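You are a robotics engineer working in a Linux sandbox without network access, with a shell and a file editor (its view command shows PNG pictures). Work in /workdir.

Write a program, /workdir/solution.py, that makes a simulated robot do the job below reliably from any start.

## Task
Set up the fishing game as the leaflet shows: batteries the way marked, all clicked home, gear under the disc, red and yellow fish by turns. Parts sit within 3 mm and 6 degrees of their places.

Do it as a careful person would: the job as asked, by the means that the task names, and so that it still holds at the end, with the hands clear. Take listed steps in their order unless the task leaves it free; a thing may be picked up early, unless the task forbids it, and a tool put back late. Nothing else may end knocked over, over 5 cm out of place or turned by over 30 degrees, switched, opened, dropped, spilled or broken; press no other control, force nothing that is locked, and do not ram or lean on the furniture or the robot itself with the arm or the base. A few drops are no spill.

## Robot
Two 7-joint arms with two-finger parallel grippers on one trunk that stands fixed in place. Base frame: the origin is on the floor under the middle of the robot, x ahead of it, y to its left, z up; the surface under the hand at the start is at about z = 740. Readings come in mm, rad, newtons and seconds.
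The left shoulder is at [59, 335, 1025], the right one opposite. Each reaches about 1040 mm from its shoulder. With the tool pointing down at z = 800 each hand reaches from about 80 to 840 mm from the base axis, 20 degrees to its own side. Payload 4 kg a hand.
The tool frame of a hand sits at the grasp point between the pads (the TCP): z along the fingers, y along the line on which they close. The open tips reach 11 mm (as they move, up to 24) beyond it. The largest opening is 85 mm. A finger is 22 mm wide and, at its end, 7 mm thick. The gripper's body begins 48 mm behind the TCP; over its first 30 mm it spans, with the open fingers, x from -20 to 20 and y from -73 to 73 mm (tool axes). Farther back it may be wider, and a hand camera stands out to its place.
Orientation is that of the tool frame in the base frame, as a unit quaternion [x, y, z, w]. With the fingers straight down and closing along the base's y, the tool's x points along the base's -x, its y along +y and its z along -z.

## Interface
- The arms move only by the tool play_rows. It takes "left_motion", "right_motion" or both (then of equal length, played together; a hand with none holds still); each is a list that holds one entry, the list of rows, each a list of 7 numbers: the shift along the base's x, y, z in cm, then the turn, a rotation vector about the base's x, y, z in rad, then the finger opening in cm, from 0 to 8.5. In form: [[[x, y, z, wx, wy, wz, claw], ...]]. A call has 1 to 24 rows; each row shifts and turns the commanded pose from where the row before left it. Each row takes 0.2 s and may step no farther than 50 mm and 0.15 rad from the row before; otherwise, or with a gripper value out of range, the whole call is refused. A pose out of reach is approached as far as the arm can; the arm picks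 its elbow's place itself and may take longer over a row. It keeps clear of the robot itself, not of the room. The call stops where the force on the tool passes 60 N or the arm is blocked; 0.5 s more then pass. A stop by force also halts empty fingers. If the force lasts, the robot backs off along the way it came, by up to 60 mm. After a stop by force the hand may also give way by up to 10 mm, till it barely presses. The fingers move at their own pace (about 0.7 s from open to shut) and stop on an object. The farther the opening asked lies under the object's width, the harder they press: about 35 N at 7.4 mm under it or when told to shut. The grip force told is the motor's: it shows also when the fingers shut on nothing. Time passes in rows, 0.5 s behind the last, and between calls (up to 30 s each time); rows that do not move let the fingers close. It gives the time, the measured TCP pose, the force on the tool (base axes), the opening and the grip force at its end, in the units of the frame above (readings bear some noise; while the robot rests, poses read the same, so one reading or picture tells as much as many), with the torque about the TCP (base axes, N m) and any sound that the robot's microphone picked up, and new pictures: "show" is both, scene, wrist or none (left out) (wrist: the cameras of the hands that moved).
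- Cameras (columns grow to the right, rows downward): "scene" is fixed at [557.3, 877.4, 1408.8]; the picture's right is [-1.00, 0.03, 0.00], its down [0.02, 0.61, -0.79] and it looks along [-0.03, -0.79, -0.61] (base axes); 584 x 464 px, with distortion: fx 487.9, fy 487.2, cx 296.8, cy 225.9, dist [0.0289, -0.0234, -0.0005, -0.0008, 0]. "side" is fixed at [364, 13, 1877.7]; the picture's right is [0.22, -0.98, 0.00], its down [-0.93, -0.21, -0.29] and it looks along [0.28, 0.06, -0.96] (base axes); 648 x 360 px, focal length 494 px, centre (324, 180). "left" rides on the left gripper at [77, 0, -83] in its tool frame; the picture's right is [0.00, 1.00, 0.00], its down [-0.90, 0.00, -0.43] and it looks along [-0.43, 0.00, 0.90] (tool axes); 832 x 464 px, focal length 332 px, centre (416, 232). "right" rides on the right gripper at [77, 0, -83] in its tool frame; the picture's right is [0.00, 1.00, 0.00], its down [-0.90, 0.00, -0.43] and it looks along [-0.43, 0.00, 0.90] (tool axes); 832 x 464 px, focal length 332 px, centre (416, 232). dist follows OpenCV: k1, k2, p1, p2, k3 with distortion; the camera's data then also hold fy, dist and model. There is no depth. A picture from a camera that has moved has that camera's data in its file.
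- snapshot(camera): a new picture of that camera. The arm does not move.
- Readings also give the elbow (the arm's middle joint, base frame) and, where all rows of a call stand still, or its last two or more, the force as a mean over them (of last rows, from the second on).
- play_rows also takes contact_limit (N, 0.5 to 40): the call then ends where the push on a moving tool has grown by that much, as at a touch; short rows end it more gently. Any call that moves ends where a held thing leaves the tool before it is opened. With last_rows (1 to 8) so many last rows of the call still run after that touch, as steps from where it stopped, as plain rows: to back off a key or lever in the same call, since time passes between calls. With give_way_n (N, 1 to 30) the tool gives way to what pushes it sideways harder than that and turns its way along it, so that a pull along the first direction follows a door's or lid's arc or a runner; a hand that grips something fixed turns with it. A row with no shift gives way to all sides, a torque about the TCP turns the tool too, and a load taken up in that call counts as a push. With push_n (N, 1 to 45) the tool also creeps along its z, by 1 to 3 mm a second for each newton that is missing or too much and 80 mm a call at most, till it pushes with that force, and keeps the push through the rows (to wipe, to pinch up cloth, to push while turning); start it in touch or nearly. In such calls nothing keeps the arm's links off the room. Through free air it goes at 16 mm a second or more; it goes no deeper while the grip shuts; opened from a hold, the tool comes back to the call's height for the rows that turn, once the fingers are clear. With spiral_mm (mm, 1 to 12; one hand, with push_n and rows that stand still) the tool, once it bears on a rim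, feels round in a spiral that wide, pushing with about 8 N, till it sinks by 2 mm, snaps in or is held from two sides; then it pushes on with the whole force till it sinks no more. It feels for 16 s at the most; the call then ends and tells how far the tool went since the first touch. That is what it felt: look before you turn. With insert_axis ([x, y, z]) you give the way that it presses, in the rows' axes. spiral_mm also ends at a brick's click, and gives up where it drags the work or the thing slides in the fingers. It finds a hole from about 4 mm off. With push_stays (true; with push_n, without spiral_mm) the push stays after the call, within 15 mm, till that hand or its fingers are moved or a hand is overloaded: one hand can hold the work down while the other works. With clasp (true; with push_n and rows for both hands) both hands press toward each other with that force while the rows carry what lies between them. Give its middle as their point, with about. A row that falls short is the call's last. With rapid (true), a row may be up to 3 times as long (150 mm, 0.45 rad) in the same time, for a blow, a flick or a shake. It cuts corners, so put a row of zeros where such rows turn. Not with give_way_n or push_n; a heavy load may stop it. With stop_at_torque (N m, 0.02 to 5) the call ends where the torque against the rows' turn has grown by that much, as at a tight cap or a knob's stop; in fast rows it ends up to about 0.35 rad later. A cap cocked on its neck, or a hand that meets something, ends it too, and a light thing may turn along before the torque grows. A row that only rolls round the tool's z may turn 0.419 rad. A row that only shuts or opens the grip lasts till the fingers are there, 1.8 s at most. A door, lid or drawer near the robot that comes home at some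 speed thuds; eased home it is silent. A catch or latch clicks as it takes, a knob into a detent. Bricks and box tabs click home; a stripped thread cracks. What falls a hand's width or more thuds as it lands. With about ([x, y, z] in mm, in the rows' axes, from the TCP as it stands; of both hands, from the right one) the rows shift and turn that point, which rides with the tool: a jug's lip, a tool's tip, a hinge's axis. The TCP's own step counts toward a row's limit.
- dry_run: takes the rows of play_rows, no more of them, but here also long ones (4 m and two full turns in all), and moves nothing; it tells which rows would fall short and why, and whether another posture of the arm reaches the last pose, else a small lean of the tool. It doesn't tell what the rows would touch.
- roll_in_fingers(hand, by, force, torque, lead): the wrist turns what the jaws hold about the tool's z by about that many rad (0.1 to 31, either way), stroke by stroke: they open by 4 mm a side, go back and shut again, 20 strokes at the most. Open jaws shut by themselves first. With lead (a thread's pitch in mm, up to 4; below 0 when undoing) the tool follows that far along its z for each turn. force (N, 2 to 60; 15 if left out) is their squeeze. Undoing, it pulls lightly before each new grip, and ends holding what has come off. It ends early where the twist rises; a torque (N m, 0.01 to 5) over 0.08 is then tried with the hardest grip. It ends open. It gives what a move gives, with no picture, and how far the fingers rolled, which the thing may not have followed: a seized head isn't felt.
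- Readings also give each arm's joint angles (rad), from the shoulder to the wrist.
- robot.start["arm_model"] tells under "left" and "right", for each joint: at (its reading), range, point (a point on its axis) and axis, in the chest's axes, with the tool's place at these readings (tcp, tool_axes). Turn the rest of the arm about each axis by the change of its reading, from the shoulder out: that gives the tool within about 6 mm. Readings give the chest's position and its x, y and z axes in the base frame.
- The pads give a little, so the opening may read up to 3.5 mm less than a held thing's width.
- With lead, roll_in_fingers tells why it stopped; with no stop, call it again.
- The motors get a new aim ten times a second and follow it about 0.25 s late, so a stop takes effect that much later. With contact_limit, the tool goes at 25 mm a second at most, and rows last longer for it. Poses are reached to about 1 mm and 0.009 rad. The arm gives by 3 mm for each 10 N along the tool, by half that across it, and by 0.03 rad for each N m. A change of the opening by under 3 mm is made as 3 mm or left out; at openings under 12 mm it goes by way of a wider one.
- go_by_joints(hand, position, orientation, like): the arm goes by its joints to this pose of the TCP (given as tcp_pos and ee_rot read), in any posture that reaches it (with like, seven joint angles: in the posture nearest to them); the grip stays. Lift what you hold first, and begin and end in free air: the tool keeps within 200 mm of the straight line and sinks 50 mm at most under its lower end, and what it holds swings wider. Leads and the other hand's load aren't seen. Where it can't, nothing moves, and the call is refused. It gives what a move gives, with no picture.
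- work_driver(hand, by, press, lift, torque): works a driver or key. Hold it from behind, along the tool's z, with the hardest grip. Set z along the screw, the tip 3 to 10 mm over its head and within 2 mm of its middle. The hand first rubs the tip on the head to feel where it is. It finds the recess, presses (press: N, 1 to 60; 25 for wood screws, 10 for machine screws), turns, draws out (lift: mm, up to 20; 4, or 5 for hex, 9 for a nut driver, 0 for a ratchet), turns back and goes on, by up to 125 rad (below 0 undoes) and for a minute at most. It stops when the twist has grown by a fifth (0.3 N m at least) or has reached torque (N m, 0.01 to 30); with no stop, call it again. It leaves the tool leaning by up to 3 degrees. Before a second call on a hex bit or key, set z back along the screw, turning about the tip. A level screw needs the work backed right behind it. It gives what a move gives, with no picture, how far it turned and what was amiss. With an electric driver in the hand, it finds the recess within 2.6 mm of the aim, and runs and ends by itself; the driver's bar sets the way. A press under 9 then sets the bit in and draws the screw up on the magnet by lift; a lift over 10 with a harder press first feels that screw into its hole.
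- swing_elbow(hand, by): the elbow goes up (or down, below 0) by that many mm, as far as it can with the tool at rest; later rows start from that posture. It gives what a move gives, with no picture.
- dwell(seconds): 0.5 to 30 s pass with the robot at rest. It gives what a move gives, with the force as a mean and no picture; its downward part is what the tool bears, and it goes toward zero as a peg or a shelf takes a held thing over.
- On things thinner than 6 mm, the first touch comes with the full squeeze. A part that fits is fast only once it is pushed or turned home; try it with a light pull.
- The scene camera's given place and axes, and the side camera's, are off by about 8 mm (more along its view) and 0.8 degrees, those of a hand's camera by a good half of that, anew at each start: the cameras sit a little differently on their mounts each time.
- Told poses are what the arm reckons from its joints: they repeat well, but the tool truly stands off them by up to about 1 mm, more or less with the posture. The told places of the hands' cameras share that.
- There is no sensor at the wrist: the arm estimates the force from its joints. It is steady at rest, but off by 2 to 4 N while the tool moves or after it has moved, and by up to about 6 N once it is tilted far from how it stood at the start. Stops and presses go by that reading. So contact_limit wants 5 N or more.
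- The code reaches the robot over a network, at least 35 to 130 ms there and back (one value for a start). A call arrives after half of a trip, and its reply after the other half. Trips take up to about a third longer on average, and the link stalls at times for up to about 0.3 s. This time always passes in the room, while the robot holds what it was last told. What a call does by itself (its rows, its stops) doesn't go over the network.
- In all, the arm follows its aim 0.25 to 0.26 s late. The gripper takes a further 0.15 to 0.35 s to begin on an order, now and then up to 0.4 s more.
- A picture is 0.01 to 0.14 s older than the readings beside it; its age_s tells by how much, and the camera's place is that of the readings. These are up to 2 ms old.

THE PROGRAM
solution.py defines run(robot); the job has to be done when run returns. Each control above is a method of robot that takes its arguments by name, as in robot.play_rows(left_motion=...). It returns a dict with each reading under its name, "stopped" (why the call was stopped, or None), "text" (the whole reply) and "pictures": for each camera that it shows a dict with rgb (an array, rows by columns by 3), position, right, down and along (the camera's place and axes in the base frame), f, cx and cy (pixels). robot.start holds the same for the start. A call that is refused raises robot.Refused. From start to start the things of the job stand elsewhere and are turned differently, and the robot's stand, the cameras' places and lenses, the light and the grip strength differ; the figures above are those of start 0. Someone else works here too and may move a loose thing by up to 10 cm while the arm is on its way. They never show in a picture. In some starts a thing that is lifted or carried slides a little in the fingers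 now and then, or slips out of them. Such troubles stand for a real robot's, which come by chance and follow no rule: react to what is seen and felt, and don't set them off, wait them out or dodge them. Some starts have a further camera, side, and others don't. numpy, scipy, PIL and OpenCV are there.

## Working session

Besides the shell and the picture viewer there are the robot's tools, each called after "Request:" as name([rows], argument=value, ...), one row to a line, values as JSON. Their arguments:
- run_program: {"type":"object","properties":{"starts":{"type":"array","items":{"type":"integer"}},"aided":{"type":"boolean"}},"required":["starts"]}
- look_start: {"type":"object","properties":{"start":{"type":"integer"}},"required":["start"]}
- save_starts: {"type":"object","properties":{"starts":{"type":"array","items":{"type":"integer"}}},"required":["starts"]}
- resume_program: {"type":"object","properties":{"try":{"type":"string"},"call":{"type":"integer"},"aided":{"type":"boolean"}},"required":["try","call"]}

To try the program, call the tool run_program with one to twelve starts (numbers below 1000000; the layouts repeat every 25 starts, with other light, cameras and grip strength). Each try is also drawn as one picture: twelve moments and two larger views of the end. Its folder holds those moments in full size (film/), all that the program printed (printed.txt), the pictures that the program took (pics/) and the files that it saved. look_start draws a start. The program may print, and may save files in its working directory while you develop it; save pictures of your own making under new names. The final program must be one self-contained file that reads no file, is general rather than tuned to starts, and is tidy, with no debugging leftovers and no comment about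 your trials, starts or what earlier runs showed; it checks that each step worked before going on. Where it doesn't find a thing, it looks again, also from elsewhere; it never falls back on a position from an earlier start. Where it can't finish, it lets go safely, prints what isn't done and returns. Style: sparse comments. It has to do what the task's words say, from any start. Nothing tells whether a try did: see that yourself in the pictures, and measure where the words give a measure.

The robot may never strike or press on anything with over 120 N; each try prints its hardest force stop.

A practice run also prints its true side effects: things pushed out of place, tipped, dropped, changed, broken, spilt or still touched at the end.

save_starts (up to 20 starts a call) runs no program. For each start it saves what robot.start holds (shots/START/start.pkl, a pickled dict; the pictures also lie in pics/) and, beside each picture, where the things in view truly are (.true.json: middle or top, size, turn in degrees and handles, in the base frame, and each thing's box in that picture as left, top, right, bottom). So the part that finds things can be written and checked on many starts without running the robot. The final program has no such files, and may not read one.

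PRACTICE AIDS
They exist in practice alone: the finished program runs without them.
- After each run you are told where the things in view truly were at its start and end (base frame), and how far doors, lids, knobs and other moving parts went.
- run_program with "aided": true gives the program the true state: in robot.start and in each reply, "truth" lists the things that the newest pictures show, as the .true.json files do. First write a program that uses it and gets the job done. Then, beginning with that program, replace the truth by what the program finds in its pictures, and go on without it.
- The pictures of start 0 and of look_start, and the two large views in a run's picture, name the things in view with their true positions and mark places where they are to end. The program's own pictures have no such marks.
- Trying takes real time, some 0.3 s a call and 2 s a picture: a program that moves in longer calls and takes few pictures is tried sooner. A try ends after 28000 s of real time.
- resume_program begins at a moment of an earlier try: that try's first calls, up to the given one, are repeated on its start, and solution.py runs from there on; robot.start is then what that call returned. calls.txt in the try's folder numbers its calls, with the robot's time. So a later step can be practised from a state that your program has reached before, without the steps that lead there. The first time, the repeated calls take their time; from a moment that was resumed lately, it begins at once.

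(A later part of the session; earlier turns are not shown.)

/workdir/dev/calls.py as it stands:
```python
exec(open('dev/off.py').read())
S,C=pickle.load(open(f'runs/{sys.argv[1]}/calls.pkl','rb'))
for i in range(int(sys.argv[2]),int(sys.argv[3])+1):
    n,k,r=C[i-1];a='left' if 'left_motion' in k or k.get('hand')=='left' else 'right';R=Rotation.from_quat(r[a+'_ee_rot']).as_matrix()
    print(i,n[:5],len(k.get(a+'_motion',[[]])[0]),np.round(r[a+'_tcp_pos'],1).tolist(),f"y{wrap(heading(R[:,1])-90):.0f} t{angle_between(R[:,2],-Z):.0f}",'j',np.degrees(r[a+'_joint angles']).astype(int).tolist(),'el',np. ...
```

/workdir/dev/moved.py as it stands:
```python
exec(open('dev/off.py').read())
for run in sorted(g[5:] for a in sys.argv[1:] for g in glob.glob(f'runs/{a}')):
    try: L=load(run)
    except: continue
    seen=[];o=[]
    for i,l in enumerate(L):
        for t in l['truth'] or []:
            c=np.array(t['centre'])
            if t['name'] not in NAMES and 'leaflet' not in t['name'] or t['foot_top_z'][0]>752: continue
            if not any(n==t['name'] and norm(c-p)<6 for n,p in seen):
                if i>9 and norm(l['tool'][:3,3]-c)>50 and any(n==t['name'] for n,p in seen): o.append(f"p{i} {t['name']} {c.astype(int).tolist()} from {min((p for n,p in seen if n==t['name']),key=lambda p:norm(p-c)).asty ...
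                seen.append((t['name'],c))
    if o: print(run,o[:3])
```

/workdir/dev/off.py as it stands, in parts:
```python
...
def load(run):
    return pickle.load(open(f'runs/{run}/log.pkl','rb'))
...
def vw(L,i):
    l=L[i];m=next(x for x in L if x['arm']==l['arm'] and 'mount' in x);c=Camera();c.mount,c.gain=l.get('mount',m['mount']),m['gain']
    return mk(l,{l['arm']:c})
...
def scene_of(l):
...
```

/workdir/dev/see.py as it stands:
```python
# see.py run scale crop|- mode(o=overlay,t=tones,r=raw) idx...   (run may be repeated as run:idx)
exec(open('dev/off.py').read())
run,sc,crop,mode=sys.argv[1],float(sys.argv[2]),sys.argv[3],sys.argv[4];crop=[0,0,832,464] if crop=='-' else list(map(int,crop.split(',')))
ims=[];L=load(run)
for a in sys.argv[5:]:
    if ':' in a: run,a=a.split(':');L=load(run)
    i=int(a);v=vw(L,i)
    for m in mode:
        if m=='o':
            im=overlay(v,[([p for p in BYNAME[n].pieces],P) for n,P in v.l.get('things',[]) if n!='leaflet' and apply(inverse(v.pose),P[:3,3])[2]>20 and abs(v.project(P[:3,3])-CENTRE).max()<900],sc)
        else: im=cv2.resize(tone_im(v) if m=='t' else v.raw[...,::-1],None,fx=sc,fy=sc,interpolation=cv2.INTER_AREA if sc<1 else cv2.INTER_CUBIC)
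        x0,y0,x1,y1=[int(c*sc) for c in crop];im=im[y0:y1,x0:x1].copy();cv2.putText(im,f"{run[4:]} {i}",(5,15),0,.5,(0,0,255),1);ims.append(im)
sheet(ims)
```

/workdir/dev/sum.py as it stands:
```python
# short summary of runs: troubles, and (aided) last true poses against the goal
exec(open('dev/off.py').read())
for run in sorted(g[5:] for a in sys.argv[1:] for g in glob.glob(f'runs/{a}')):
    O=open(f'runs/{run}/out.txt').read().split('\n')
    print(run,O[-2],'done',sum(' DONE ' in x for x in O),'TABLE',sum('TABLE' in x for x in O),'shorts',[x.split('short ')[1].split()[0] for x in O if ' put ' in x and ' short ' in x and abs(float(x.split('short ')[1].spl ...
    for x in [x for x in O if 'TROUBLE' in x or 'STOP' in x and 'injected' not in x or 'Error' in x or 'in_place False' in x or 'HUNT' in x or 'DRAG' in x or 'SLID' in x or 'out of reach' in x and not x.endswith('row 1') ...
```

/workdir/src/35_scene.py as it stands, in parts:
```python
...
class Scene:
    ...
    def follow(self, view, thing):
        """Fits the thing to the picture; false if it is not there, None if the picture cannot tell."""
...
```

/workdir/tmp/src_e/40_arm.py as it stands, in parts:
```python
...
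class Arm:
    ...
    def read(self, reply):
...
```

Request:
run_program(starts=[400,420,422,405,415,418,419,424], aided=true)

```text
start 400: the program ran to its end; ended at 788 s after 317 calls; force stops 0; side effects: none; picture: runs/023_start400/film.png
truly, at the start (base frame, mm): fishing game base middle [660.0, 32.0, 776.0], turned -1.0 degrees; drive gear middle [548.0, -182.0, 745.0], turned 152.0 degrees; pond disc middle [531.0, 251.0, 760.0], turned -56.0 degrees; red toy fish middle [705.0, 252.0, 760.0], turned -62.0 degrees; yellow toy fish middle [750.0, 196.0, 760.0], turned -113.0 degrees; red toy fish middle [691.0, 395.0, 760.0], turned -59.0 degrees; yellow toy fish middle [539.0, 475.0, 760.0], turned -135.0 degrees; red toy fish middle [748.0, 367.0, 760.0], turned 152.0 degrees; yellow toy fish middle [848.0, 415.0, 760.0], turned 150.0 degrees; toy fishing rod middle [715.0, -208.0, 820.0], turned -88.0 degrees; toy fishing rod middle [716.0, -264.0, 820.0], turned -88.0 degrees; round battery middle [739.0, -425.0, 753.0], turned 21.0 degrees; round battery middle [717.0, -345.0, 753.0], turned -37.0 degrees; battery cover middle [803.0, -195.0, 758.0], turned 108.0 degrees; hub cap middle [894.0, -238.0, 749.0], turned -29.0 degrees
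truly, at the end (base frame, mm): fishing game base middle [660.0, 32.0, 776.0], turned -1.0 degrees; drive gear middle [677.0, 31.0, 765.0], turned 178.0 degrees; pond disc middle [618.0, 33.0, 783.0], turned -60.0 degrees; red toy fish middle [592.0, 79.0, 795.0], turned -1.0 degrees; yellow toy fish middle [565.0, 33.0, 795.0], turned -1.0 degrees; red toy fish middle [672.0, 33.0, 795.0], turned -1.0 degrees; yellow toy fish middle [645.0, 79.0, 795.0], turned -1.0 degrees; red toy fish middle [590.0, -13.0, 795.0], turned -9.0 degrees; yellow toy fish middle [645.0, -14.0, 795.0], turned 1.0 degrees; toy fishing rod middle [763.0, -37.0, 830.0], turned -3.0 degrees; toy fishing rod middle [765.0, 91.0, 830.0], turned -11.0 degrees; round battery middle [751.0, 45.0, 773.0], turned -2.0 degrees; round battery middle [750.0, 15.0, 773.0], turned -2.0 degrees; battery cover middle [750.0, 30.0, 786.0], turned 179.0 degrees; hub cap middle [618.0, 33.0, 814.0], turned -34.0 degrees; parts holder middle [664.0, -238.0, 760.0], turned -88.0 degrees

start 420: the program ran to its end; ended at 652 s after 256 calls; force stops 0; side effects: none; picture: runs/023_start420/film.png
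truly, at the start (base frame, mm): fishing game base middle [456.0, 64.0, 776.0], turned -167.0 degrees; drive gear middle [380.0, -135.0, 745.0], turned 81.0 degrees; pond disc middle [535.0, 294.0, 760.0], turned 9.0 degrees; red toy fish middle [680.0, 122.0, 760.0], turned -174.0 degrees; yellow toy fish middle [697.0, 197.0, 760.0], turned -25.0 degrees; red toy fish middle [727.0, 321.0, 760.0], turned 4.0 degrees; yellow toy fish middle [499.0, 422.0, 760.0], turned -100.0 degrees; red toy fish middle [629.0, 510.0, 760.0], turned 71.0 degrees; yellow toy fish middle [567.0, 533.0, 760.0], turned -52.0 degrees; toy fishing rod middle [751.0, -32.0, 820.0], turned -76.0 degrees; toy fishing rod middle [765.0, -86.0, 820.0], turned -76.0 degrees; round battery middle [681.0, 28.0, 753.0], turned -21.0 degrees; round battery middle [521.0, -109.0, 753.0], turned -90.0 degrees; battery cover middle [643.0, -250.0, 758.0], turned 155.0 degrees; hub cap middle [530.0, -285.0, 749.0], turned -113.0 degrees; parts holder middle [708.0, -71.0, 760.0], turned -76.0 degrees
truly, at the end (base frame, mm): fishing game base middle [456.0, 65.0, 776.0], turned -167.0 degrees; drive gear middle [441.0, 61.0, 765.0], turned 103.0 degrees; pond disc middle [497.0, 74.0, 783.0], turned 13.0 degrees; red toy fish middle [445.0, 62.0, 795.0], turned -172.0 degrees; yellow toy fish middle [461.0, 113.0, 795.0], turned -168.0 degrees; red toy fish middle [514.0, 125.0, 795.0], turned -168.0 degrees; red toy fish middle [534.0, 34.0, 795.0], turned -170.0 degrees; toy fishing rod middle [340.0, 106.0, 830.0], turned 180.0 degrees; toy fishing rod middle [367.0, -22.0, 830.0], turned -87.0 degrees; round battery middle [365.0, 59.0, 773.0], turned -167.0 degrees; round battery middle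 [372.0, 29.0, 773.0], turned -166.0 degrees; battery cover middle [368.0, 44.0, 786.0], turned -166.0 degrees; hub cap middle [497.0, 74.0, 814.0], turned -110.0 degrees

start 422: the program ran to its end; ended at 665 s after 261 calls; force stops 0; side effects: none; picture: runs/023_start422/film.png
truly, at the start (base frame, mm): fishing game base middle [575.0, -18.0, 776.0], turned 174.0 degrees; drive gear middle [443.0, -262.0, 745.0], turned 92.0 degrees; pond disc middle [480.0, 206.0, 760.0], turned -11.0 degrees; red toy fish middle [729.0, 129.0, 760.0], turned -154.0 degrees; yellow toy fish middle [707.0, 228.0, 760.0], turned 133.0 degrees; red toy fish middle [746.0, 302.0, 760.0], turned -119.0 degrees; yellow toy fish middle [468.0, 419.0, 760.0], turned 152.0 degrees; red toy fish middle [605.0, 391.0, 760.0], turned 141.0 degrees; yellow toy fish middle [675.0, 300.0, 760.0], turned 94.0 degrees; toy fishing rod middle [664.0, -199.0, 820.0], turned -85.0 degrees; toy fishing rod middle [669.0, -255.0, 820.0], turned -85.0 degrees; round battery middle [767.0, -261.0, 753.0], turned 85.0 degrees; round battery middle [436.0, -152.0, 753.0], turned 54.0 degrees; battery cover middle [665.0, -428.0, 758.0], turned -136.0 degrees; hub cap middle [844.0, -353.0, 749.0], turned -133.0 degrees; parts holder middle [615.0, -232.0, 760.0], turned -85.0 degrees
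truly, at the end (base frame, mm): fishing game base middle [576.0, -18.0, 776.0], turned 174.0 degrees; drive gear middle [560.0, -17.0, 765.0], turned 91.0 degrees; pond disc middle [617.0, -23.0, 783.0], turned -7.0 degrees; red toy fish middle [639.0, -74.0, 795.0], turned 169.0 degrees; yellow toy fish middle [585.0, -67.0, 795.0], turned 173.0 degrees; red toy fish middle [650.0, 19.0, 795.0], turned 180.0 degrees; yellow toy fish middle [672.0, -30.0, 795.0], turned 174.0 degrees; red toy fish middle [565.0, -17.0, 795.0], turned -173.0 degrees; yellow toy fish middle [597.0, 26.0, 795.0], turned 173.0 degrees; toy fishing rod middle [479.0, 59.0, 830.0], turned -173.0 degrees; toy fishing rod middle [466.0, -68.0, 830.0], turned 166.0 degrees; round battery middle [488.0, 6.0, 773.0], turned 173.0 degrees; round battery middle [484.0, -23.0, 773.0], turned 175.0 degrees; battery cover middle [486.0, -9.0, 786.0], turned 174.0 degrees; hub cap middle [617.0, -23.0, 814.0], turned -154.0 degrees; parts holder middle [615.0, -232.0, 760.0], turned -85.0 degrees

start 405: the program ran to its end; ended at 632 s after 257 calls; force stops 0; side effects: none; picture: runs/023_start405/film.png
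truly, at the start (base frame, mm): fishing game base middle [622.0, -79.0, 776.0], turned -87.0 degrees; drive gear middle [455.0, -88.0, 745.0], turned 43.0 degrees; pond disc middle [500.0, 208.0, 760.0], turned -71.0 degrees; red toy fish middle [765.0, 112.0, 760.0], turned -147.0 degrees; yellow toy fish middle [714.0, 163.0, 760.0], turned -83.0 degrees; red toy fish middle [673.0, 216.0, 760.0], turned -82.0 degrees; yellow toy fish middle [516.0, 400.0, 760.0], turned -16.0 degrees; red toy fish middle [609.0, 362.0, 760.0], turned -99.0 degrees; yellow toy fish middle [766.0, 310.0, 760.0], turned 174.0 degrees; toy fishing rod middle [671.0, -268.0, 820.0], turned -90.0 degrees; toy fishing rod middle [672.0, -324.0, 820.0], turned -90.0 degrees; round battery middle [460.0, -27.0, 753.0], turned -95.0 degrees; round battery middle [784.0, -320.0, 753.0], turned 26.0 degrees; battery cover middle [553.0, -410.0, 758.0], turned 123.0 degrees; hub cap middle [749.0, -486.0, 749.0], turned 6.0 degrees
truly, at the end (base frame, mm): fishing game base middle [622.0, -79.0, 776.0], turned -87.0 degrees; drive gear middle [623.0, -95.0, 765.0], turned 2.0 degrees; pond disc middle [620.0, -37.0, 783.0], turned -87.0 degrees; red toy fish middle [572.0, -13.0, 795.0], turned -89.0 degrees; yellow toy fish middle [669.0, -61.0, 795.0], turned -80.0 degrees; red toy fish middle [665.0, -8.0, 795.0], turned -85.0 degrees; yellow toy fish middle [617.0, 17.0, 795.0], turned -88.0 degrees; red toy fish middle [623.0, -92.0, 795.0], turned -86.0 degrees; yellow toy fish middle [575.0, -67.0, 795.0], turned -20.0 degrees; toy fishing rod middle [561.0, -186.0, 830.0], turned -83.0 degrees; toy fishing rod middle [690.0, -179.0, 830.0], turned -88.0 degrees; round battery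 middle [642.0, -168.0, 773.0], turned -87.0 degrees; round battery middle [612.0, -170.0, 773.0], turned -86.0 degrees; battery cover middle [627.0, -169.0, 786.0], turned 93.0 degrees; hub cap middle [620.0, -37.0, 814.0], turned 14.0 degrees; parts holder middle [620.0, -296.0, 760.0], turned -90.0 degrees

start 415: the program ran to its end; ended at 681 s after 258 calls; force stops 0; side effects: none; picture: runs/023_start415/film.png
truly, at the start (base frame, mm): fishing game base middle [558.0, -60.0, 776.0], turned -17.0 degrees; drive gear middle [689.0, -457.0, 745.0], turned -43.0 degrees; pond disc middle [539.0, 184.0, 760.0], turned -91.0 degrees; red toy fish middle [701.0, 178.0, 760.0], turned 42.0 degrees; yellow toy fish middle [816.0, 103.0, 760.0], turned -30.0 degrees; red toy fish middle [745.0, 251.0, 760.0], turned 79.0 degrees; yellow toy fish middle [598.0, 298.0, 760.0], turned 91.0 degrees; red toy fish middle [616.0, 407.0, 760.0], turned 160.0 degrees; yellow toy fish middle [611.0, 354.0, 760.0], turned -14.0 degrees; toy fishing rod middle [630.0, -242.0, 820.0], turned -89.0 degrees; toy fishing rod middle [631.0, -298.0, 820.0], turned -89.0 degrees; round battery middle [419.0, -298.0, 753.0], turned -76.0 degrees; round battery middle [784.0, -2.0, 753.0], turned -99.0 degrees; battery cover middle [462.0, -444.0, 758.0], turned 156.0 degrees; hub cap middle [767.0, -87.0, 749.0], turned -133.0 degrees; parts holder middle [579.0, -272.0, 760.0], turned -89.0 degrees
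truly, at the end (base frame, mm): fishing game base middle [559.0, -60.0, 776.0], turned -17.0 degrees; drive gear middle [574.0, -65.0, 765.0], turned -17.0 degrees; pond disc middle [518.0, -48.0, 783.0], turned -76.0 degrees; red toy fish middle [571.0, -64.0, 795.0], turned -17.0 degrees; yellow toy fish middle [531.0, -101.0, 795.0], turned -27.0 degrees; red toy fish middle [480.0, -85.0, 795.0], turned -15.0 degrees; yellow toy fish middle [467.0, -32.0, 795.0], turned -21.0 degrees; red toy fish middle [506.0, 4.0, 795.0], turned -20.0 degrees; yellow toy fish middle [558.0, -10.0, 795.0], turned -17.0 degrees; toy fishing rod middle [638.0, -155.0, 830.0], turned -14.0 degrees; toy fishing rod middle [676.0, -33.0, 830.0], turned -19.0 degrees; round battery middle [640.0, -101.0, 773.0], turned -17.0 degrees; battery cover middle [644.0, -87.0, 786.0], turned 163.0 degrees; hub cap middle [518.0, -48.0, 814.0], turned -116.0 degrees; parts holder middle [579.0, -272.0, 760.0], turned -89.0 degrees; machine lid middle [555.0, 865.0, 756.0], turned -90.0 degrees

start 418: the program ran to its end; ended at 872 s after 319 calls; force stops 0; side effects: none; picture: runs/023_start418/film.png
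truly, at the start (base frame, mm): fishing game base middle [588.0, -71.0, 776.0], turned -83.0 degrees; drive gear middle [378.0, -277.0, 745.0], turned 112.0 degrees; pond disc middle [596.0, 204.0, 760.0], turned -82.0 degrees; red toy fish middle [731.0, 54.0, 760.0], turned 17.0 degrees; yellow toy fish middle [729.0, 121.0, 760.0], turned -61.0 degrees; red toy fish middle [764.0, 237.0, 760.0], turned -153.0 degrees; yellow toy fish middle [441.0, 312.0, 760.0], turned 39.0 degrees; red toy fish middle [710.0, 347.0, 760.0], turned -101.0 degrees; yellow toy fish middle [649.0, 385.0, 760.0], turned 48.0 degrees; toy fishing rod middle [709.0, -289.0, 820.0], turned -76.0 degrees; toy fishing rod middle [722.0, -343.0, 820.0], turned -76.0 degrees; round battery middle [806.0, -355.0, 753.0], turned 71.0 degrees; round battery middle [779.0, -189.0, 753.0], turned 157.0 degrees; battery cover middle [651.0, -517.0, 758.0], turned -152.0 degrees; hub cap middle [782.0, -72.0, 749.0], turned 4.0 degrees; parts holder middle [666.0, -328.0, 760.0], turned -76.0 degrees
truly, at the end (base frame, mm): fishing game base middle [588.0, -71.0, 776.0], turned -83.0 degrees; drive gear middle [590.0, -87.0, 765.0], turned -170.0 degrees; pond disc middle [584.0, -30.0, 783.0], turned -81.0 degrees; red toy fish middle [626.0, 3.0, 795.0], turned -79.0 degrees; yellow toy fish middle [635.0, -50.0, 795.0], turned -79.0 degrees; red toy fish middle [533.0, -10.0, 795.0], turned -77.0 degrees; yellow toy fish middle [542.0, -64.0, 795.0], turned -81.0 degrees; red toy fish middle [592.0, -83.0, 795.0], turned -80.0 degrees; yellow toy fish middle [575.0, 23.0, 795.0], turned -78.0 degrees; toy fishing rod middle [662.0, -166.0, 830.0], turned -94.0 degrees; toy fishing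 rod middle [535.0, -182.0, 830.0], turned -91.0 degrees; round battery middle [585.0, -163.0, 773.0], turned -83.0 degrees; round battery middle [614.0, -159.0, 773.0], turned -83.0 degrees; battery cover middle [599.0, -161.0, 786.0], turned -82.0 degrees; hub cap middle [583.0, -30.0, 814.0], turned 12.0 degrees; parts holder middle [666.0, -328.0, 760.0], turned -76.0 degrees
Trying again: no hand can take the battery.
Trying again: the battery has slipped out of the fingers.

start 419: the program ran to its end; ended at 689 s after 265 calls; force stops 0; side effects: none; picture: runs/023_start419/film.png
truly, at the start (base frame, mm): fishing game base middle [524.0, -93.0, 776.0], turned 166.0 degrees; drive gear middle [393.0, -321.0, 745.0], turned 169.0 degrees; pond disc middle [539.0, 178.0, 760.0], turned -84.0 degrees; red toy fish middle [717.0, -78.0, 760.0], turned -125.0 degrees; yellow toy fish middle [727.0, 112.0, 760.0], turned -67.0 degrees; red toy fish middle [725.0, 180.0, 760.0], turned 108.0 degrees; yellow toy fish middle [568.0, 303.0, 760.0], turned 2.0 degrees; red toy fish middle [742.0, 232.0, 760.0], turned -174.0 degrees; yellow toy fish middle [653.0, 329.0, 760.0], turned -39.0 degrees; toy fishing rod middle [760.0, -266.0, 820.0], turned -88.0 degrees; toy fishing rod middle [762.0, -322.0, 820.0], turned -88.0 degrees; round battery middle [422.0, -264.0, 753.0], turned 146.0 degrees; round battery middle [716.0, -463.0, 753.0], turned 141.0 degrees; battery cover middle [605.0, -493.0, 758.0], turned 34.0 degrees; hub cap middle [774.0, -533.0, 749.0], turned 123.0 degrees; parts holder middle [710.0, -296.0, 760.0], turned -88.0 degrees
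truly, at the end (base frame, mm): fishing game base middle [524.0, -93.0, 776.0], turned 166.0 degrees; drive gear middle [508.0, -89.0, 765.0], turned 165.0 degrees; pond disc middle [565.0, -104.0, 783.0], turned -74.0 degrees; red toy fish middle [602.0, -64.0, 795.0], turned 169.0 degrees; yellow toy fish middle [550.0, -52.0, 795.0], turned 176.0 degrees; red toy fish middle [512.0, -91.0, 795.0], turned 166.0 degrees; yellow toy fish middle [527.0, -143.0, 795.0], turned 163.0 degrees; red toy fish middle [580.0, -156.0, 795.0], turned 163.0 degrees; yellow toy fish middle [617.0, -117.0, 795.0], turned 166.0 degrees; toy fishing rod middle [440.0, -3.0, 830.0], turned 157.0 degrees; toy fishing rod middle [408.0, -127.0, 830.0], turned 155.0 degrees; round battery middle [440.0, -56.0, 773.0], turned 166.0 degrees; round battery middle [433.0, -85.0, 773.0], turned 166.0 degrees; battery cover middle [437.0, -70.0, 786.0], turned -14.0 degrees; hub cap middle [564.0, -104.0, 814.0], turned 103.0 degrees; machine lid middle [555.0, 815.0, 756.0], turned -90.0 degrees

start 424: the program ran to its end; ended at 645 s after 254 calls; force stops 0; side effects: none; picture: runs/023_start424/film.png
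truly, at the start (base frame, mm): fishing game base middle [464.0, -52.0, 776.0], turned -172.0 degrees; drive gear middle [568.0, -348.0, 745.0], turned 59.0 degrees; pond disc middle [531.0, 224.0, 760.0], turned -92.0 degrees; red toy fish middle [672.0, 213.0, 760.0], turned -49.0 degrees; yellow toy fish middle [791.0, 59.0, 760.0], turned -102.0 degrees; red toy fish middle [754.0, 244.0, 760.0], turned -20.0 degrees; yellow toy fish middle [585.0, 413.0, 760.0], turned -14.0 degrees; red toy fish middle [778.0, 407.0, 760.0], turned -94.0 degrees; yellow toy fish middle [819.0, 168.0, 760.0], turned -51.0 degrees; toy fishing rod middle [664.0, -237.0, 820.0], turned -108.0 degrees; toy fishing rod middle [647.0, -290.0, 820.0], turned -108.0 degrees; round battery middle [650.0, -386.0, 753.0], turned 117.0 degrees; round battery middle [514.0, -412.0, 753.0], turned -94.0 degrees; battery cover middle [740.0, -452.0, 758.0], turned 148.0 degrees; hub cap middle [769.0, -161.0, 749.0], turned 89.0 degrees; parts holder middle [607.0, -248.0, 760.0], turned -108.0 degrees
truly, at the end (base frame, mm): fishing game base middle [464.0, -52.0, 776.0], turned -172.0 degrees; pond disc middle [506.0, -47.0, 783.0], turned -112.0 degrees; red toy fish middle [453.0, -55.0, 795.0], turned -172.0 degrees; yellow toy fish middle [559.0, -38.0, 795.0], turned -167.0 degrees; red toy fish middle [526.0, 3.0, 795.0], turned -168.0 degrees; yellow toy fish middle [486.0, -97.0, 795.0], turned -173.0 degrees; red toy fish middle [539.0, -89.0, 795.0], turned -168.0 degrees; yellow toy fish middle [473.0, -5.0, 795.0], turned -168.0 degrees; toy fishing rod middle [352.0, -1.0, 830.0], turned 177.0 degrees; toy fishing rod middle [369.0, -128.0, 830.0], turned -173.0 degrees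; round battery middle [373.0, -50.0, 773.0], turned -172.0 degrees; round battery middle [377.0, -80.0, 773.0], turned -171.0 degrees; battery cover middle [375.0, -65.0, 786.0], turned -172.0 degrees; hub cap middle [505.0, -46.0, 815.0], turned 88.0 degrees; parts holder middle [607.0, -248.0, 760.0], turned -108.0 degrees; machine lid middle [555.0, 865.0, 756.0], turned -90.0 degrees
```

```bash
cd /workdir; export OMP_NUM_THREADS=1; python dev/moved.py '023*' | cut -c1-260; N=12 python dev/sum.py '023*' | grep -v "SLID\|slipped\|HUNT\|left the tool" | cut -c1-150; sed -n '1,/no hand can/p' runs/023_start418/out.txt | tail -24 | sed 's/TRUE//; s/yaw /y/g; s/tilt /t/g; s/\.[0-9]\([] ]\)/\1/g; s/  */ /g' | cut -c1-170
```

```text
023_start400 ['p25 round battery [455, -15, 753] from [717, -345, 753]', 'p43 battery cover [426, -15, 758] from [803, -195, 758]']
023_start418 ['p54 round battery [810, -272, 753] from [806, -355, 753]']
023_start400 788s p127 c317 END 442 MB done 14 TABLE 10 shorts ['2.2'] lined 16 press 4
023_start405 632s p111 c257 END 398 MB done 14 TABLE 0 shorts ['1.6'] lined 14 press 4
023_start415 681s p111 c258 END 385 MB done 14 TABLE 0 shorts ['1.8'] lined 14 press 4
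023_start418 872s p162 c319 END 491 MB done 14 TABLE 1 shorts ['1.9'] lined 14 press 4
     178s p36 c43 TROUBLE in approach no hand can take the battery [ 780.1 -186.9  893.7] yaw 158 tilt 10 w 38.6
023_start419 689s p113 c265 END 378 MB done 14 TABLE 0 shorts ['1.6', '1.7'] lined 14 press 4
023_start420 652s p106 c256 END 352 MB done 14 TABLE 0 shorts [] lined 14 press 4
023_start422 665s p113 c261 END 365 MB done 14 TABLE 0 shorts [] lined 14 press 4
023_start424 645s p109 c254 END 391 MB done 14 TABLE 0 shorts ['1.8', '-1.7'] lined 14 press 3
25s p6 c8 calibrated left [ 78 3 -91]
63s p12 c19 calibrated right [ 74 3 -83]
63s p12 c19 scene +base[589. -72. 776.]t0 +disc[597. 203. 760.]t0 +holder[ 666. -331. 760.]t0 +battery[ 781. -190. 753.]t90 +battery[ 806. -357. 753.]t90 +red fish[765. 2
63s p12 c19 scene +cover[ 660. -519. 758.]t0 +red fish[704. 352. 760.]t0 +gear[ 380. -279. 746.]t0
63s p12 c19 scene +hub cap[782. -72. 749.]t0
63s p12 c19 scene -rod[ 712. -287. 820.] -rod[ 725. -340. 820.]
63s p12 c19 scene +rod[ 716. -291. 820.]t0
75s p13 c20 plan battery 1 (0.2s) right w 25 [ 780 -187 773] y158 t10 -> seat [ 613 -159 803] y-82 t10 | thing [ 781 -188 752] y158 t90 d[ 2 0 -0] y157 t0
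84s p15 c22 plan battery 1 (0.1s) right w 25 [ 780 -187 773] y158 t10 -> seat [ 613 -159 803] y-83 t10 | thing [ 781 -188 752] y158 t90 d[ 2 0 -0] y157 t0
93s p17 c24 plan battery 1 (0.1s) right w 25 [ 780 -187 773] y158 t10 -> seat [ 613 -159 803] y-83 t10 | thing [ 781 -188 752] y158 t90 d[ 2 0 -0] y157 t0
102s p19 c26 plan battery 1 (0.1s) right w 25 [ 780 -187 773] y158 t10 -> seat [ 613 -159 803] y-83 t10 | thing [ 781 -188 752] y158 t90 d[ 2 0 -0] y157 t0
111s p21 c28 plan battery 1 (0.1s) right w 25 [ 780 -187 773] y158 t10 -> seat [ 613 -159 803] y-83 t10 | thing [ 781 -188 752] y158 t90 d[ 2 0 -0] y157 t0
120s p23 c30 plan battery 1 (0.1s) right w 25 [ 780 -187 773] y158 t10 -> seat [ 613 -160. 803] y-83 t10 | thing [ 781 -188 752] y158 t90 d[ 2 0 -0] y157 t0
129s p25 c32 plan battery 1 (0.1s) right w 25 [ 780 -187 773] y158 t10 -> seat [ 613 -159 803] y-83 t10 | thing [ 781 -188 752] y158 t90 d[ 2 0 -0] y157 t0
138s p27 c34 plan battery 1 (0.1s) right w 25 [ 780 -187 773] y158 t10 -> seat [ 613 -159 803] y-83 t10 | thing [ 781 -188 752] y158 t90 d[ 2 0 -0] y157 t0
147s p29 c36 plan battery 1 (0.1s) right w 25 [ 780 -187 773] y158 t10 -> seat [ 613 -159 803] y-83 t10 | thing [ 781 -188 752] y158 t90 d[ 2 0 -0] y157 t0
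156s p31 c38 plan battery 1 (0.1s) right w 25 [ 780 -187 773] y158 t10 -> seat [ 613 -159 803] y-83 t10 | thing [ 781 -188 752] y158 t90 d[ 2 0 -0] y157 t0
165s p33 c40 plan battery 1 (0.1s) right w 25 [ 780 -187 773] y158 t10 -> seat [ 613 -160. 803] y-83 t10 | thing [ 781 -188 752] y158 t90 d[ 2 0 -0] y157 t0
174s p35 c42 plan battery 1 (0.1s) right w 25 [ 780 -187 773] y158 t10 -> seat [ 613 -159 803] y-83 t10 | thing [ 781 -188 752] y158 t90 d[ 2 0 -0] y157 t0
178s p36 c43 TROUBLE in approach no hand can take the battery [ 780 -186 893] y158 t10 w 38.6
```

View /workdir/runs/023_start420/film.png

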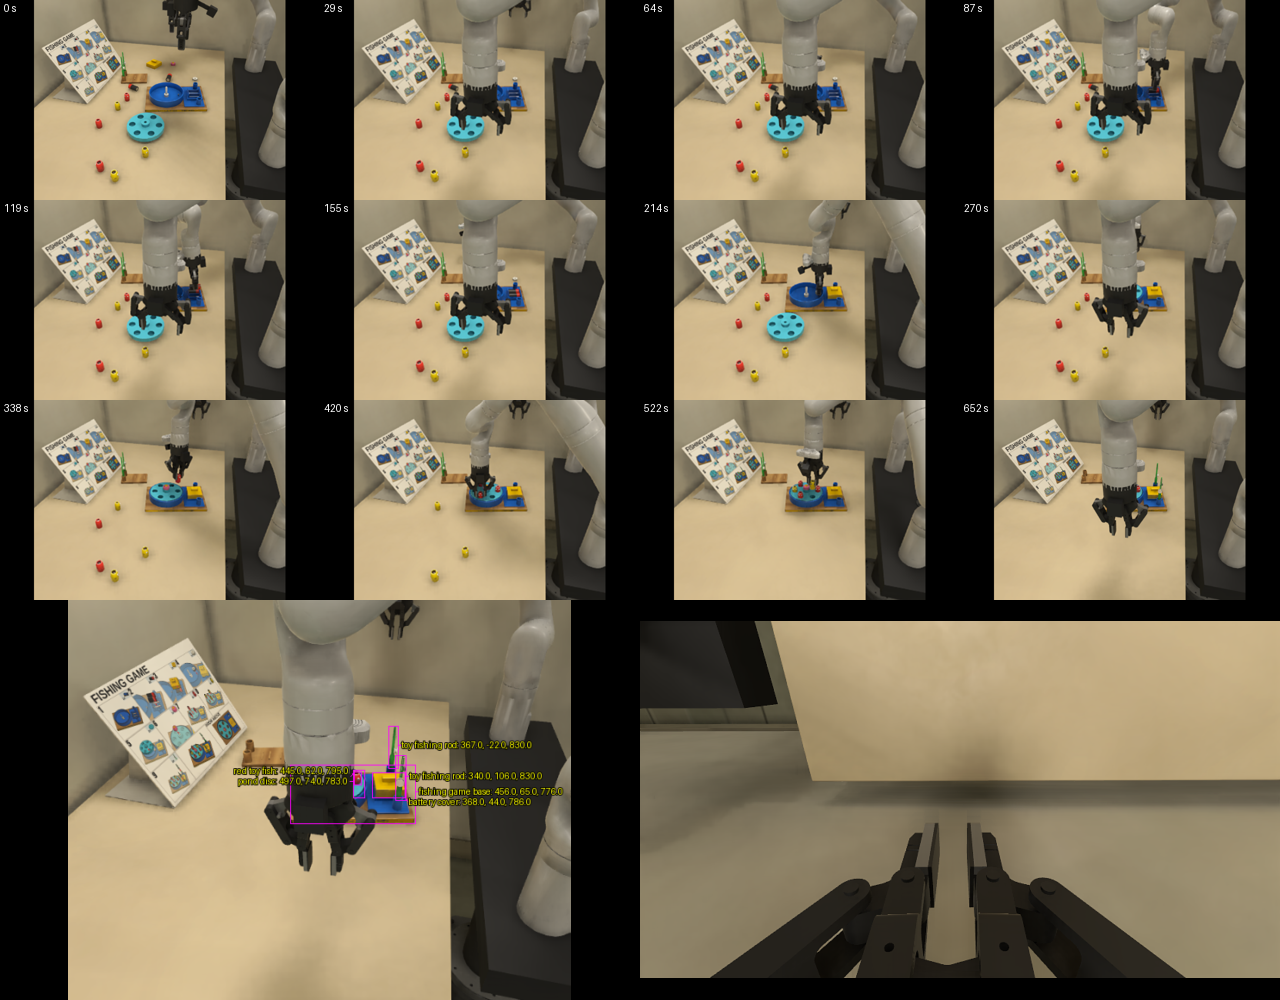

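```bash
cd /workdir; export OMP_NUM_THREADS=1; python dev/see.py 023_start418 0.68 - o 7 8 9 13 14 15; python - <<'EOF'
exec(open('dev/off.py').read())
L=load('023_start418')
for i in (14,15,16):
    sc=scene_of(L[i]);v=vw(L,i);print(i,sc.follow(v,sc.base),getattr(sc.base,'match',0),L[i]['tool'][:3,3])
EOF
```

```text
14 False (71, np.float32(0.72564095)) [ 780.5 -187.7  881.3]
15 True (281, np.float32(0.89128923)) [586.8 -72.  990.7]
16 False (71, np.float32(0.7626666)) [ 780.9 -187.4  893.2]
```

View /workdir/tmp/a.png

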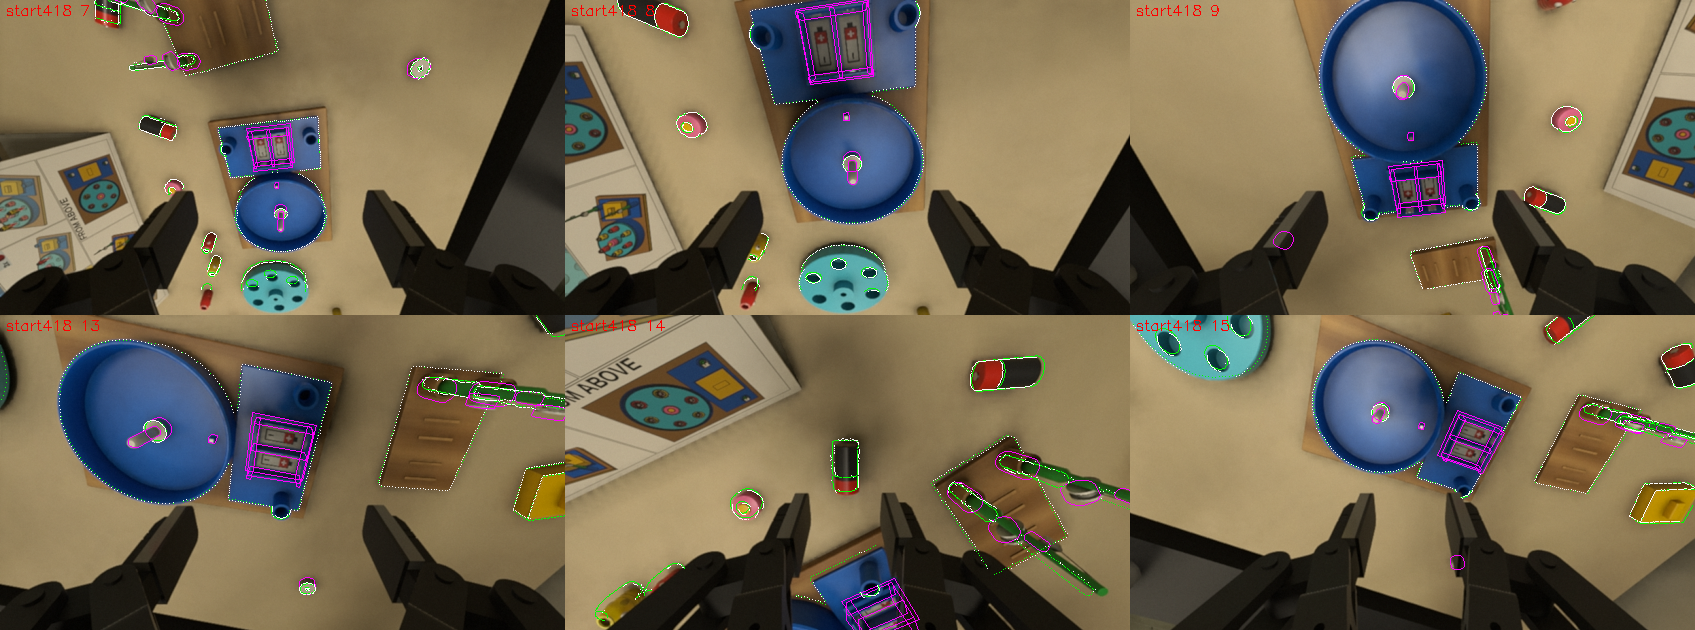

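```bash
cd /workdir; export OMP_NUM_THREADS=1; ls runs/023_start418/pics | head -4; for d in runs/02[23]*; do f=$(ls $d/pics/*right*.json 2>/dev/null| sed -n 2p); [ -n "$f" ] && python -c "
import json;j=json.load(open('$f'));print('$d'[-3:],{k:v for k,v in j.items() if k in('f','cx','cy','fy','dist','age_s')},end='; ')"; done; echo; cat dev/acc.py | head -20; python dev/acc.py '023*' | cut -c1-200;  python dev/calls.py 023_start418 9 23 | cut -c1-130
```

```text
000_left.json
000_left.png
000_right.json
000_right.png
400 {'f': 331.5, 'cx': 416.0, 'cy': 232.0, 'age_s': 0.029}; 401 {'f': 331.5, 'cx': 416.0, 'cy': 232.0, 'age_s': 0.108}; 403 {'f': 331.5, 'cx': 416.0, 'cy': 232.0, 'age_s': 0.051}; 405 {'f': 331.5, 'cx': 416.0, 'cy': 232.0, 'age_s': 0.044}; 406 {'f': 331.5, 'cx': 416.0, 'cy': 232.0, 'age_s': 0.028}; 408 {'f': 331.5, 'cx': 416.0, 'cy': 232.0, 'age_s': 0.037}; 410 {'f': 331.5, 'cx': 416.0, 'cy': 232.0, 'age_s': 0.046}; 413 {'f': 331.5, 'cx': 416.0, 'cy': 232.0, 'age_s': 0.028}; 420 {'f': 331.5, 'cx': 416.0, 'cy': 232.0, 'age_s': 0.04}; 421 {'f': 331.5, 'cx': 416.0, 'cy': 232.0, 'age_s': 0.121}; 422 {'f': 331.5, 'cx': 416.0, 'cy': 232.0, 'age_s': 0.104}; 423 {'f': 331.5, 'cx': 416.0, 'cy': 232.0, 'age_s': 0.08}; 400 {'f': 331.5, 'cx': 416.0, 'cy': 232.0, 'age_s': 0.023}; 405 {'f': 331.5, 'cx': 416.0, 'cy': 232.0, 'age_s': 0.047}; 415 {'f': 331.5, 'cx': 416.0, 'cy': 232.0, 'age_s': 0.029}; 418 {'f': 331.5, 'cx': 416.0, 'cy': 232.0, 'age_s': 0.05}; 419 {'f': 331.5, 'cx': 416.0, 'cy': 232.0, 'age_s': 0.038}; 420 {'f': 331.5, 'cx': 416.0, 'cy': 232.0, 'age_s': 0.023}; 422 {'f': 331.5, 'cx': 416.0, 'cy': 232.0, 'age_s': 0.091}; 424 {'f': 331.5, 'cx': 416.0, 'cy': 232.0, 'age_s': 0.02}; 
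# accuracy of follow() in near views against truth, along tool x / y
exec(open('dev/off.py').read())
from collections import defaultdict
R=defaultdict(list);rng=np.random.default_rng(0);bad=[];IMS=[]
for run in sorted(g[5:] for a in sys.argv[1:] for g in glob.glob(f'runs/{a}')):
    L=load(run)
    for i,l in enumerate(L[:int(__import__('os').environ.get('N',200))]):
        if i<10 or 'things' not in l: continue
        v=vw(L,i);S=Scene();S.things=[Thing(BYNAME[n],P) for n,P in l['things']]
        if not S.of(BASE): continue
        S.base=S.of(BASE)[0];B=S.base.pose
        for th in [t for t in S.things if __import__("os").environ.get("K","") in t.kind.name]:
            k=th.kind;p=apply(inverse(v.tool),th.middle)
            c=[t for t in l['truth'] if NAMES.get(t['name']) is k and norm(t['centre']-th.middle)<8]
            if not c or (c[0]['tilt']>3 and k is not BATTERY): continue
            if k is BASE:
                if norm(p[:2])>120 or p[2]>150: continue
            elif norm(p[:2])>20 or p[2]>150: continue
            T=true_pose(c[0])[1];T=shifted(T,(c[0]['centre'][2]-apply(T,k.middle)[2])*Z*0)
            mode='held' if k.grips and p[2]<(45 if k is not ROD else 85) else 'seat' if T[2,3]>756 else 'table'
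('base', 'disc') 16 none 0 false 0 mean [-0.32  0.26] sd [0.43 0.8 ] max [1.22 1.64]
('base', 'table') 335 none 0 false 1 mean [-0.27  0.02] sd [0.63 0.63] max [2.64 2.04]
('battery', 'held') 54 none 0 false 0 mean [-0.14  0.3 ] sd [0.69 0.63] max [1.7  1.75]
('battery', 'seat') 74 none 42 false 0 mean [-0.3   0.57] sd [0.85 0.77] max [1.46 1.8 ]
('battery', 'table') 24 none 0 false 0 mean [-0.33  0.14] sd [0.66 0.49] max [1.57 1.02]
('cover', 'held') 21 none 2 false 0 mean [-0.01 -0.01] sd [0.87 0.72] max [2.85 1.35]
('cover', 'seat') 14 none 0 false 0 mean [0.34 0.36] sd [0.94 0.3 ] max [2.35 0.77]
('cover', 'table') 9 none 0 false 0 mean [-0.29  0.1 ] sd [0.63 0.41] max [1.49 0.81]
('disc', 'held') 24 none 0 false 0 mean [-0.56 -0.04] sd [0.48 0.51] max [1.21 1.4 ]
('disc', 'seat') 32 none 0 false 0 mean [-0.21 -0.02] sd [0.31 0.55] max [1.19 1.21]
('disc', 'table') 15 none 0 false 0 mean [-0.3   0.12] sd [0.33 0.73] max [0.8  1.52]
('gear', 'held') 24 none 3 false 1 mean [-1.14  0.8 ] sd [3.06 2.07] max [14.3   9.45]
('gear', 'seat') 40 none 29 false 0 mean [-0.12  0.14] sd [0.75 0.58] max [1.58 1.31]
('gear', 'table') 15 none 0 false 0 mean [-0.18  0.23] sd [0.55 0.63] max [1.21 1.24]
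('hub cap', 'held') 17 none 0 false 0 mean [0.05 0.18] sd [0.35 0.52] max [0.54 1.21]
('hub cap', 'seat') 19 none 0 false 0 mean [ 0.13 -0.19] sd [0.39 0.61] max [0.82 1.54]
('hub cap', 'table') 9 none 0 false 0 mean [ 0.4  -0.05] sd [0.33 0.66] max [0.93 1.25]
('red fish', 'held') 74 none 0 false 0 mean [-0.5  -0.09] sd [0.68 0.55] max [1.97 2.1 ]
('red fish', 'seat') 49 none 0 false 0 mean [-1.01  0.17] sd [1.06 0.65] max [6.5  1.52]
('red fish', 'table') 37 none 0 false 0 mean [-0.52  0.14] sd [0.43 0.56] max [1.56 1.79]
('rod', 'held') 28 none 0 false 0 mean [-1.03 -0.14] sd [2.77 0.56] max [7.39 1.12]
('rod', 'seat') 26 none 0 false 0 mean [ 0.12 -0.05] sd [1.38 0.56] max [4.01 1.45]
('rod', 'table') 10 none 0 false 0 mean [ 0.51 -0.06] sd [0.71 0.58] max [1.98 1.37]
('yellow fish', 'held') 78 none 0 false 0 mean [-0.72 -0.04] sd [0.67 0.53] max [2.61 1.37]
('yellow fish', 'seat') 31 none 0 false 0 mean [-0.87  0.04] sd [0.71 0.7 ] max [3.77 1.48]
('yellow fish', 'table') 29 none 0 false 0 mean [-0.31  0.05] sd [0.58 0.45] max [1.79 0.91]
023_start405:111 rod seat True [-4.   0.1]
023_start415:36 gear held True [-14.3   9.5]
023_start415:60 red fish seat True [-6.5  1.1]
023_start415:62 red fish seat True [-2.8  1.2]
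023_start415:87 yellow fish seat True [-3.8 -1. ]
023_start418:72 cover held True [2.9 1.1]
023_start418:150 rod held True [-3.8  0.9]
023_start418:156 rod held True [-6.5  0.2]
023_start419:105 rod held True [-6.  -0.1]
023_start420:82 base table False [0.1 4. ]
023_start422:102 rod held True [-7.4  0.2]
023_start422:103 rod held True [-7.3 -0.7]
9 play_ 16 [420.7, 509.8, 979.4] y90 t0 j [-32, 16, -7, 99, 2, 63, 114] el [160, 400, 1428] F [0, 0, -3] w 85.0  
10 play_ 24 [573.9, -242.2, 1018.1] y97 t0 j [6, 30, -5, 70, 2, 79, -94] el [274, -312, 1387] F [0, -1, 0] w 85.0  
11 play_ 3 [580.6, -230.4, 1019.2] y90 t0 j [8, 31, -3, 68, 2, 80, -101] el [280, -303, 1383] F [0, 0, 0] w 85.0  
12 play_ 7 [589.6, -84.0, 934.2] y90 t0 j [22, 42, -5, 64, 3, 73, -116] el [325, -227, 1335] F [-2, 2, -1] w 85.0  
13 play_ 24 [589.6, -65.3, 934.3] y-90 t0 j [7, 50, -44, 61, 33, 79, 43] el [380, -294, 1296] F [0, 1, 0] w 85.0  
14 play_ 2 [589.7, -64.5, 934.0] y-90 t0 j [7, 50, -44, 61, 33, 79, 43] el [380, -294, 1295] F [0, 1, 0] w 85.0  
15 play_ 24 [519.9, -59.8, 1020.8] y90 t0 j [27, 32, -6, 67, 3, 80, -122] el [261, -233, 1381] F [-1, -1, 0] w 85.0  
16 play_ 2 [519.9, -60.0, 1021.0] y90 t0 j [27, 32, -6, 67, 3, 80, -122] el [261, -233, 1382] F [0, -1, 1] w 85.0  
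17 play_ 5 [589.5, -86.2, 936.0] y90 t0 j [21, 42, -6, 64, 4, 73, -117] el [326, -232, 1336] F [-2, 1, 0] w 85.0  
18 play_ 24 [589.0, -66.1, 935.9] y-97 t0 j [7, 50, -44, 61, 33, 79, 36] el [379, -294, 1297] F [-1, -1, 0] w 85.0  
19 play_ 3 [589.2, -65.2, 935.8] y-90 t0 j [7, 50, -45, 61, 34, 80, 42] el [381, -296, 1294] F [-1, 0, 0] w 85.0  
20 play_ 14 [614.5, -157.2, 920.4] y-162 t0 j [2, 46, -30, 65, 22, 73, -13] el [363, -322, 1317] F [-1, 0, -1] w 85.0  
21 play_ 11 [780.5, -187.7, 881.3] y157 t10 j [9, 64, -16, 30, 21, 78, -41] el [435, -271, 1207] F [-1, 0, 0] w 38.6  
22 play_ 15 [586.8, -72.0, 990.7] y-153 t0 j [13, 44, -30, 56, 21, 83, -11] el [344, -271, 1330] F [1, 0, -1] w 38.6  
23 play_ 14 [780.9, -187.4, 893.2] y158 t10 j [9, 64, -17, 28, 21, 80, -40] el [435, -271, 1207] F [-1, -1, 0] w 38.6  
```

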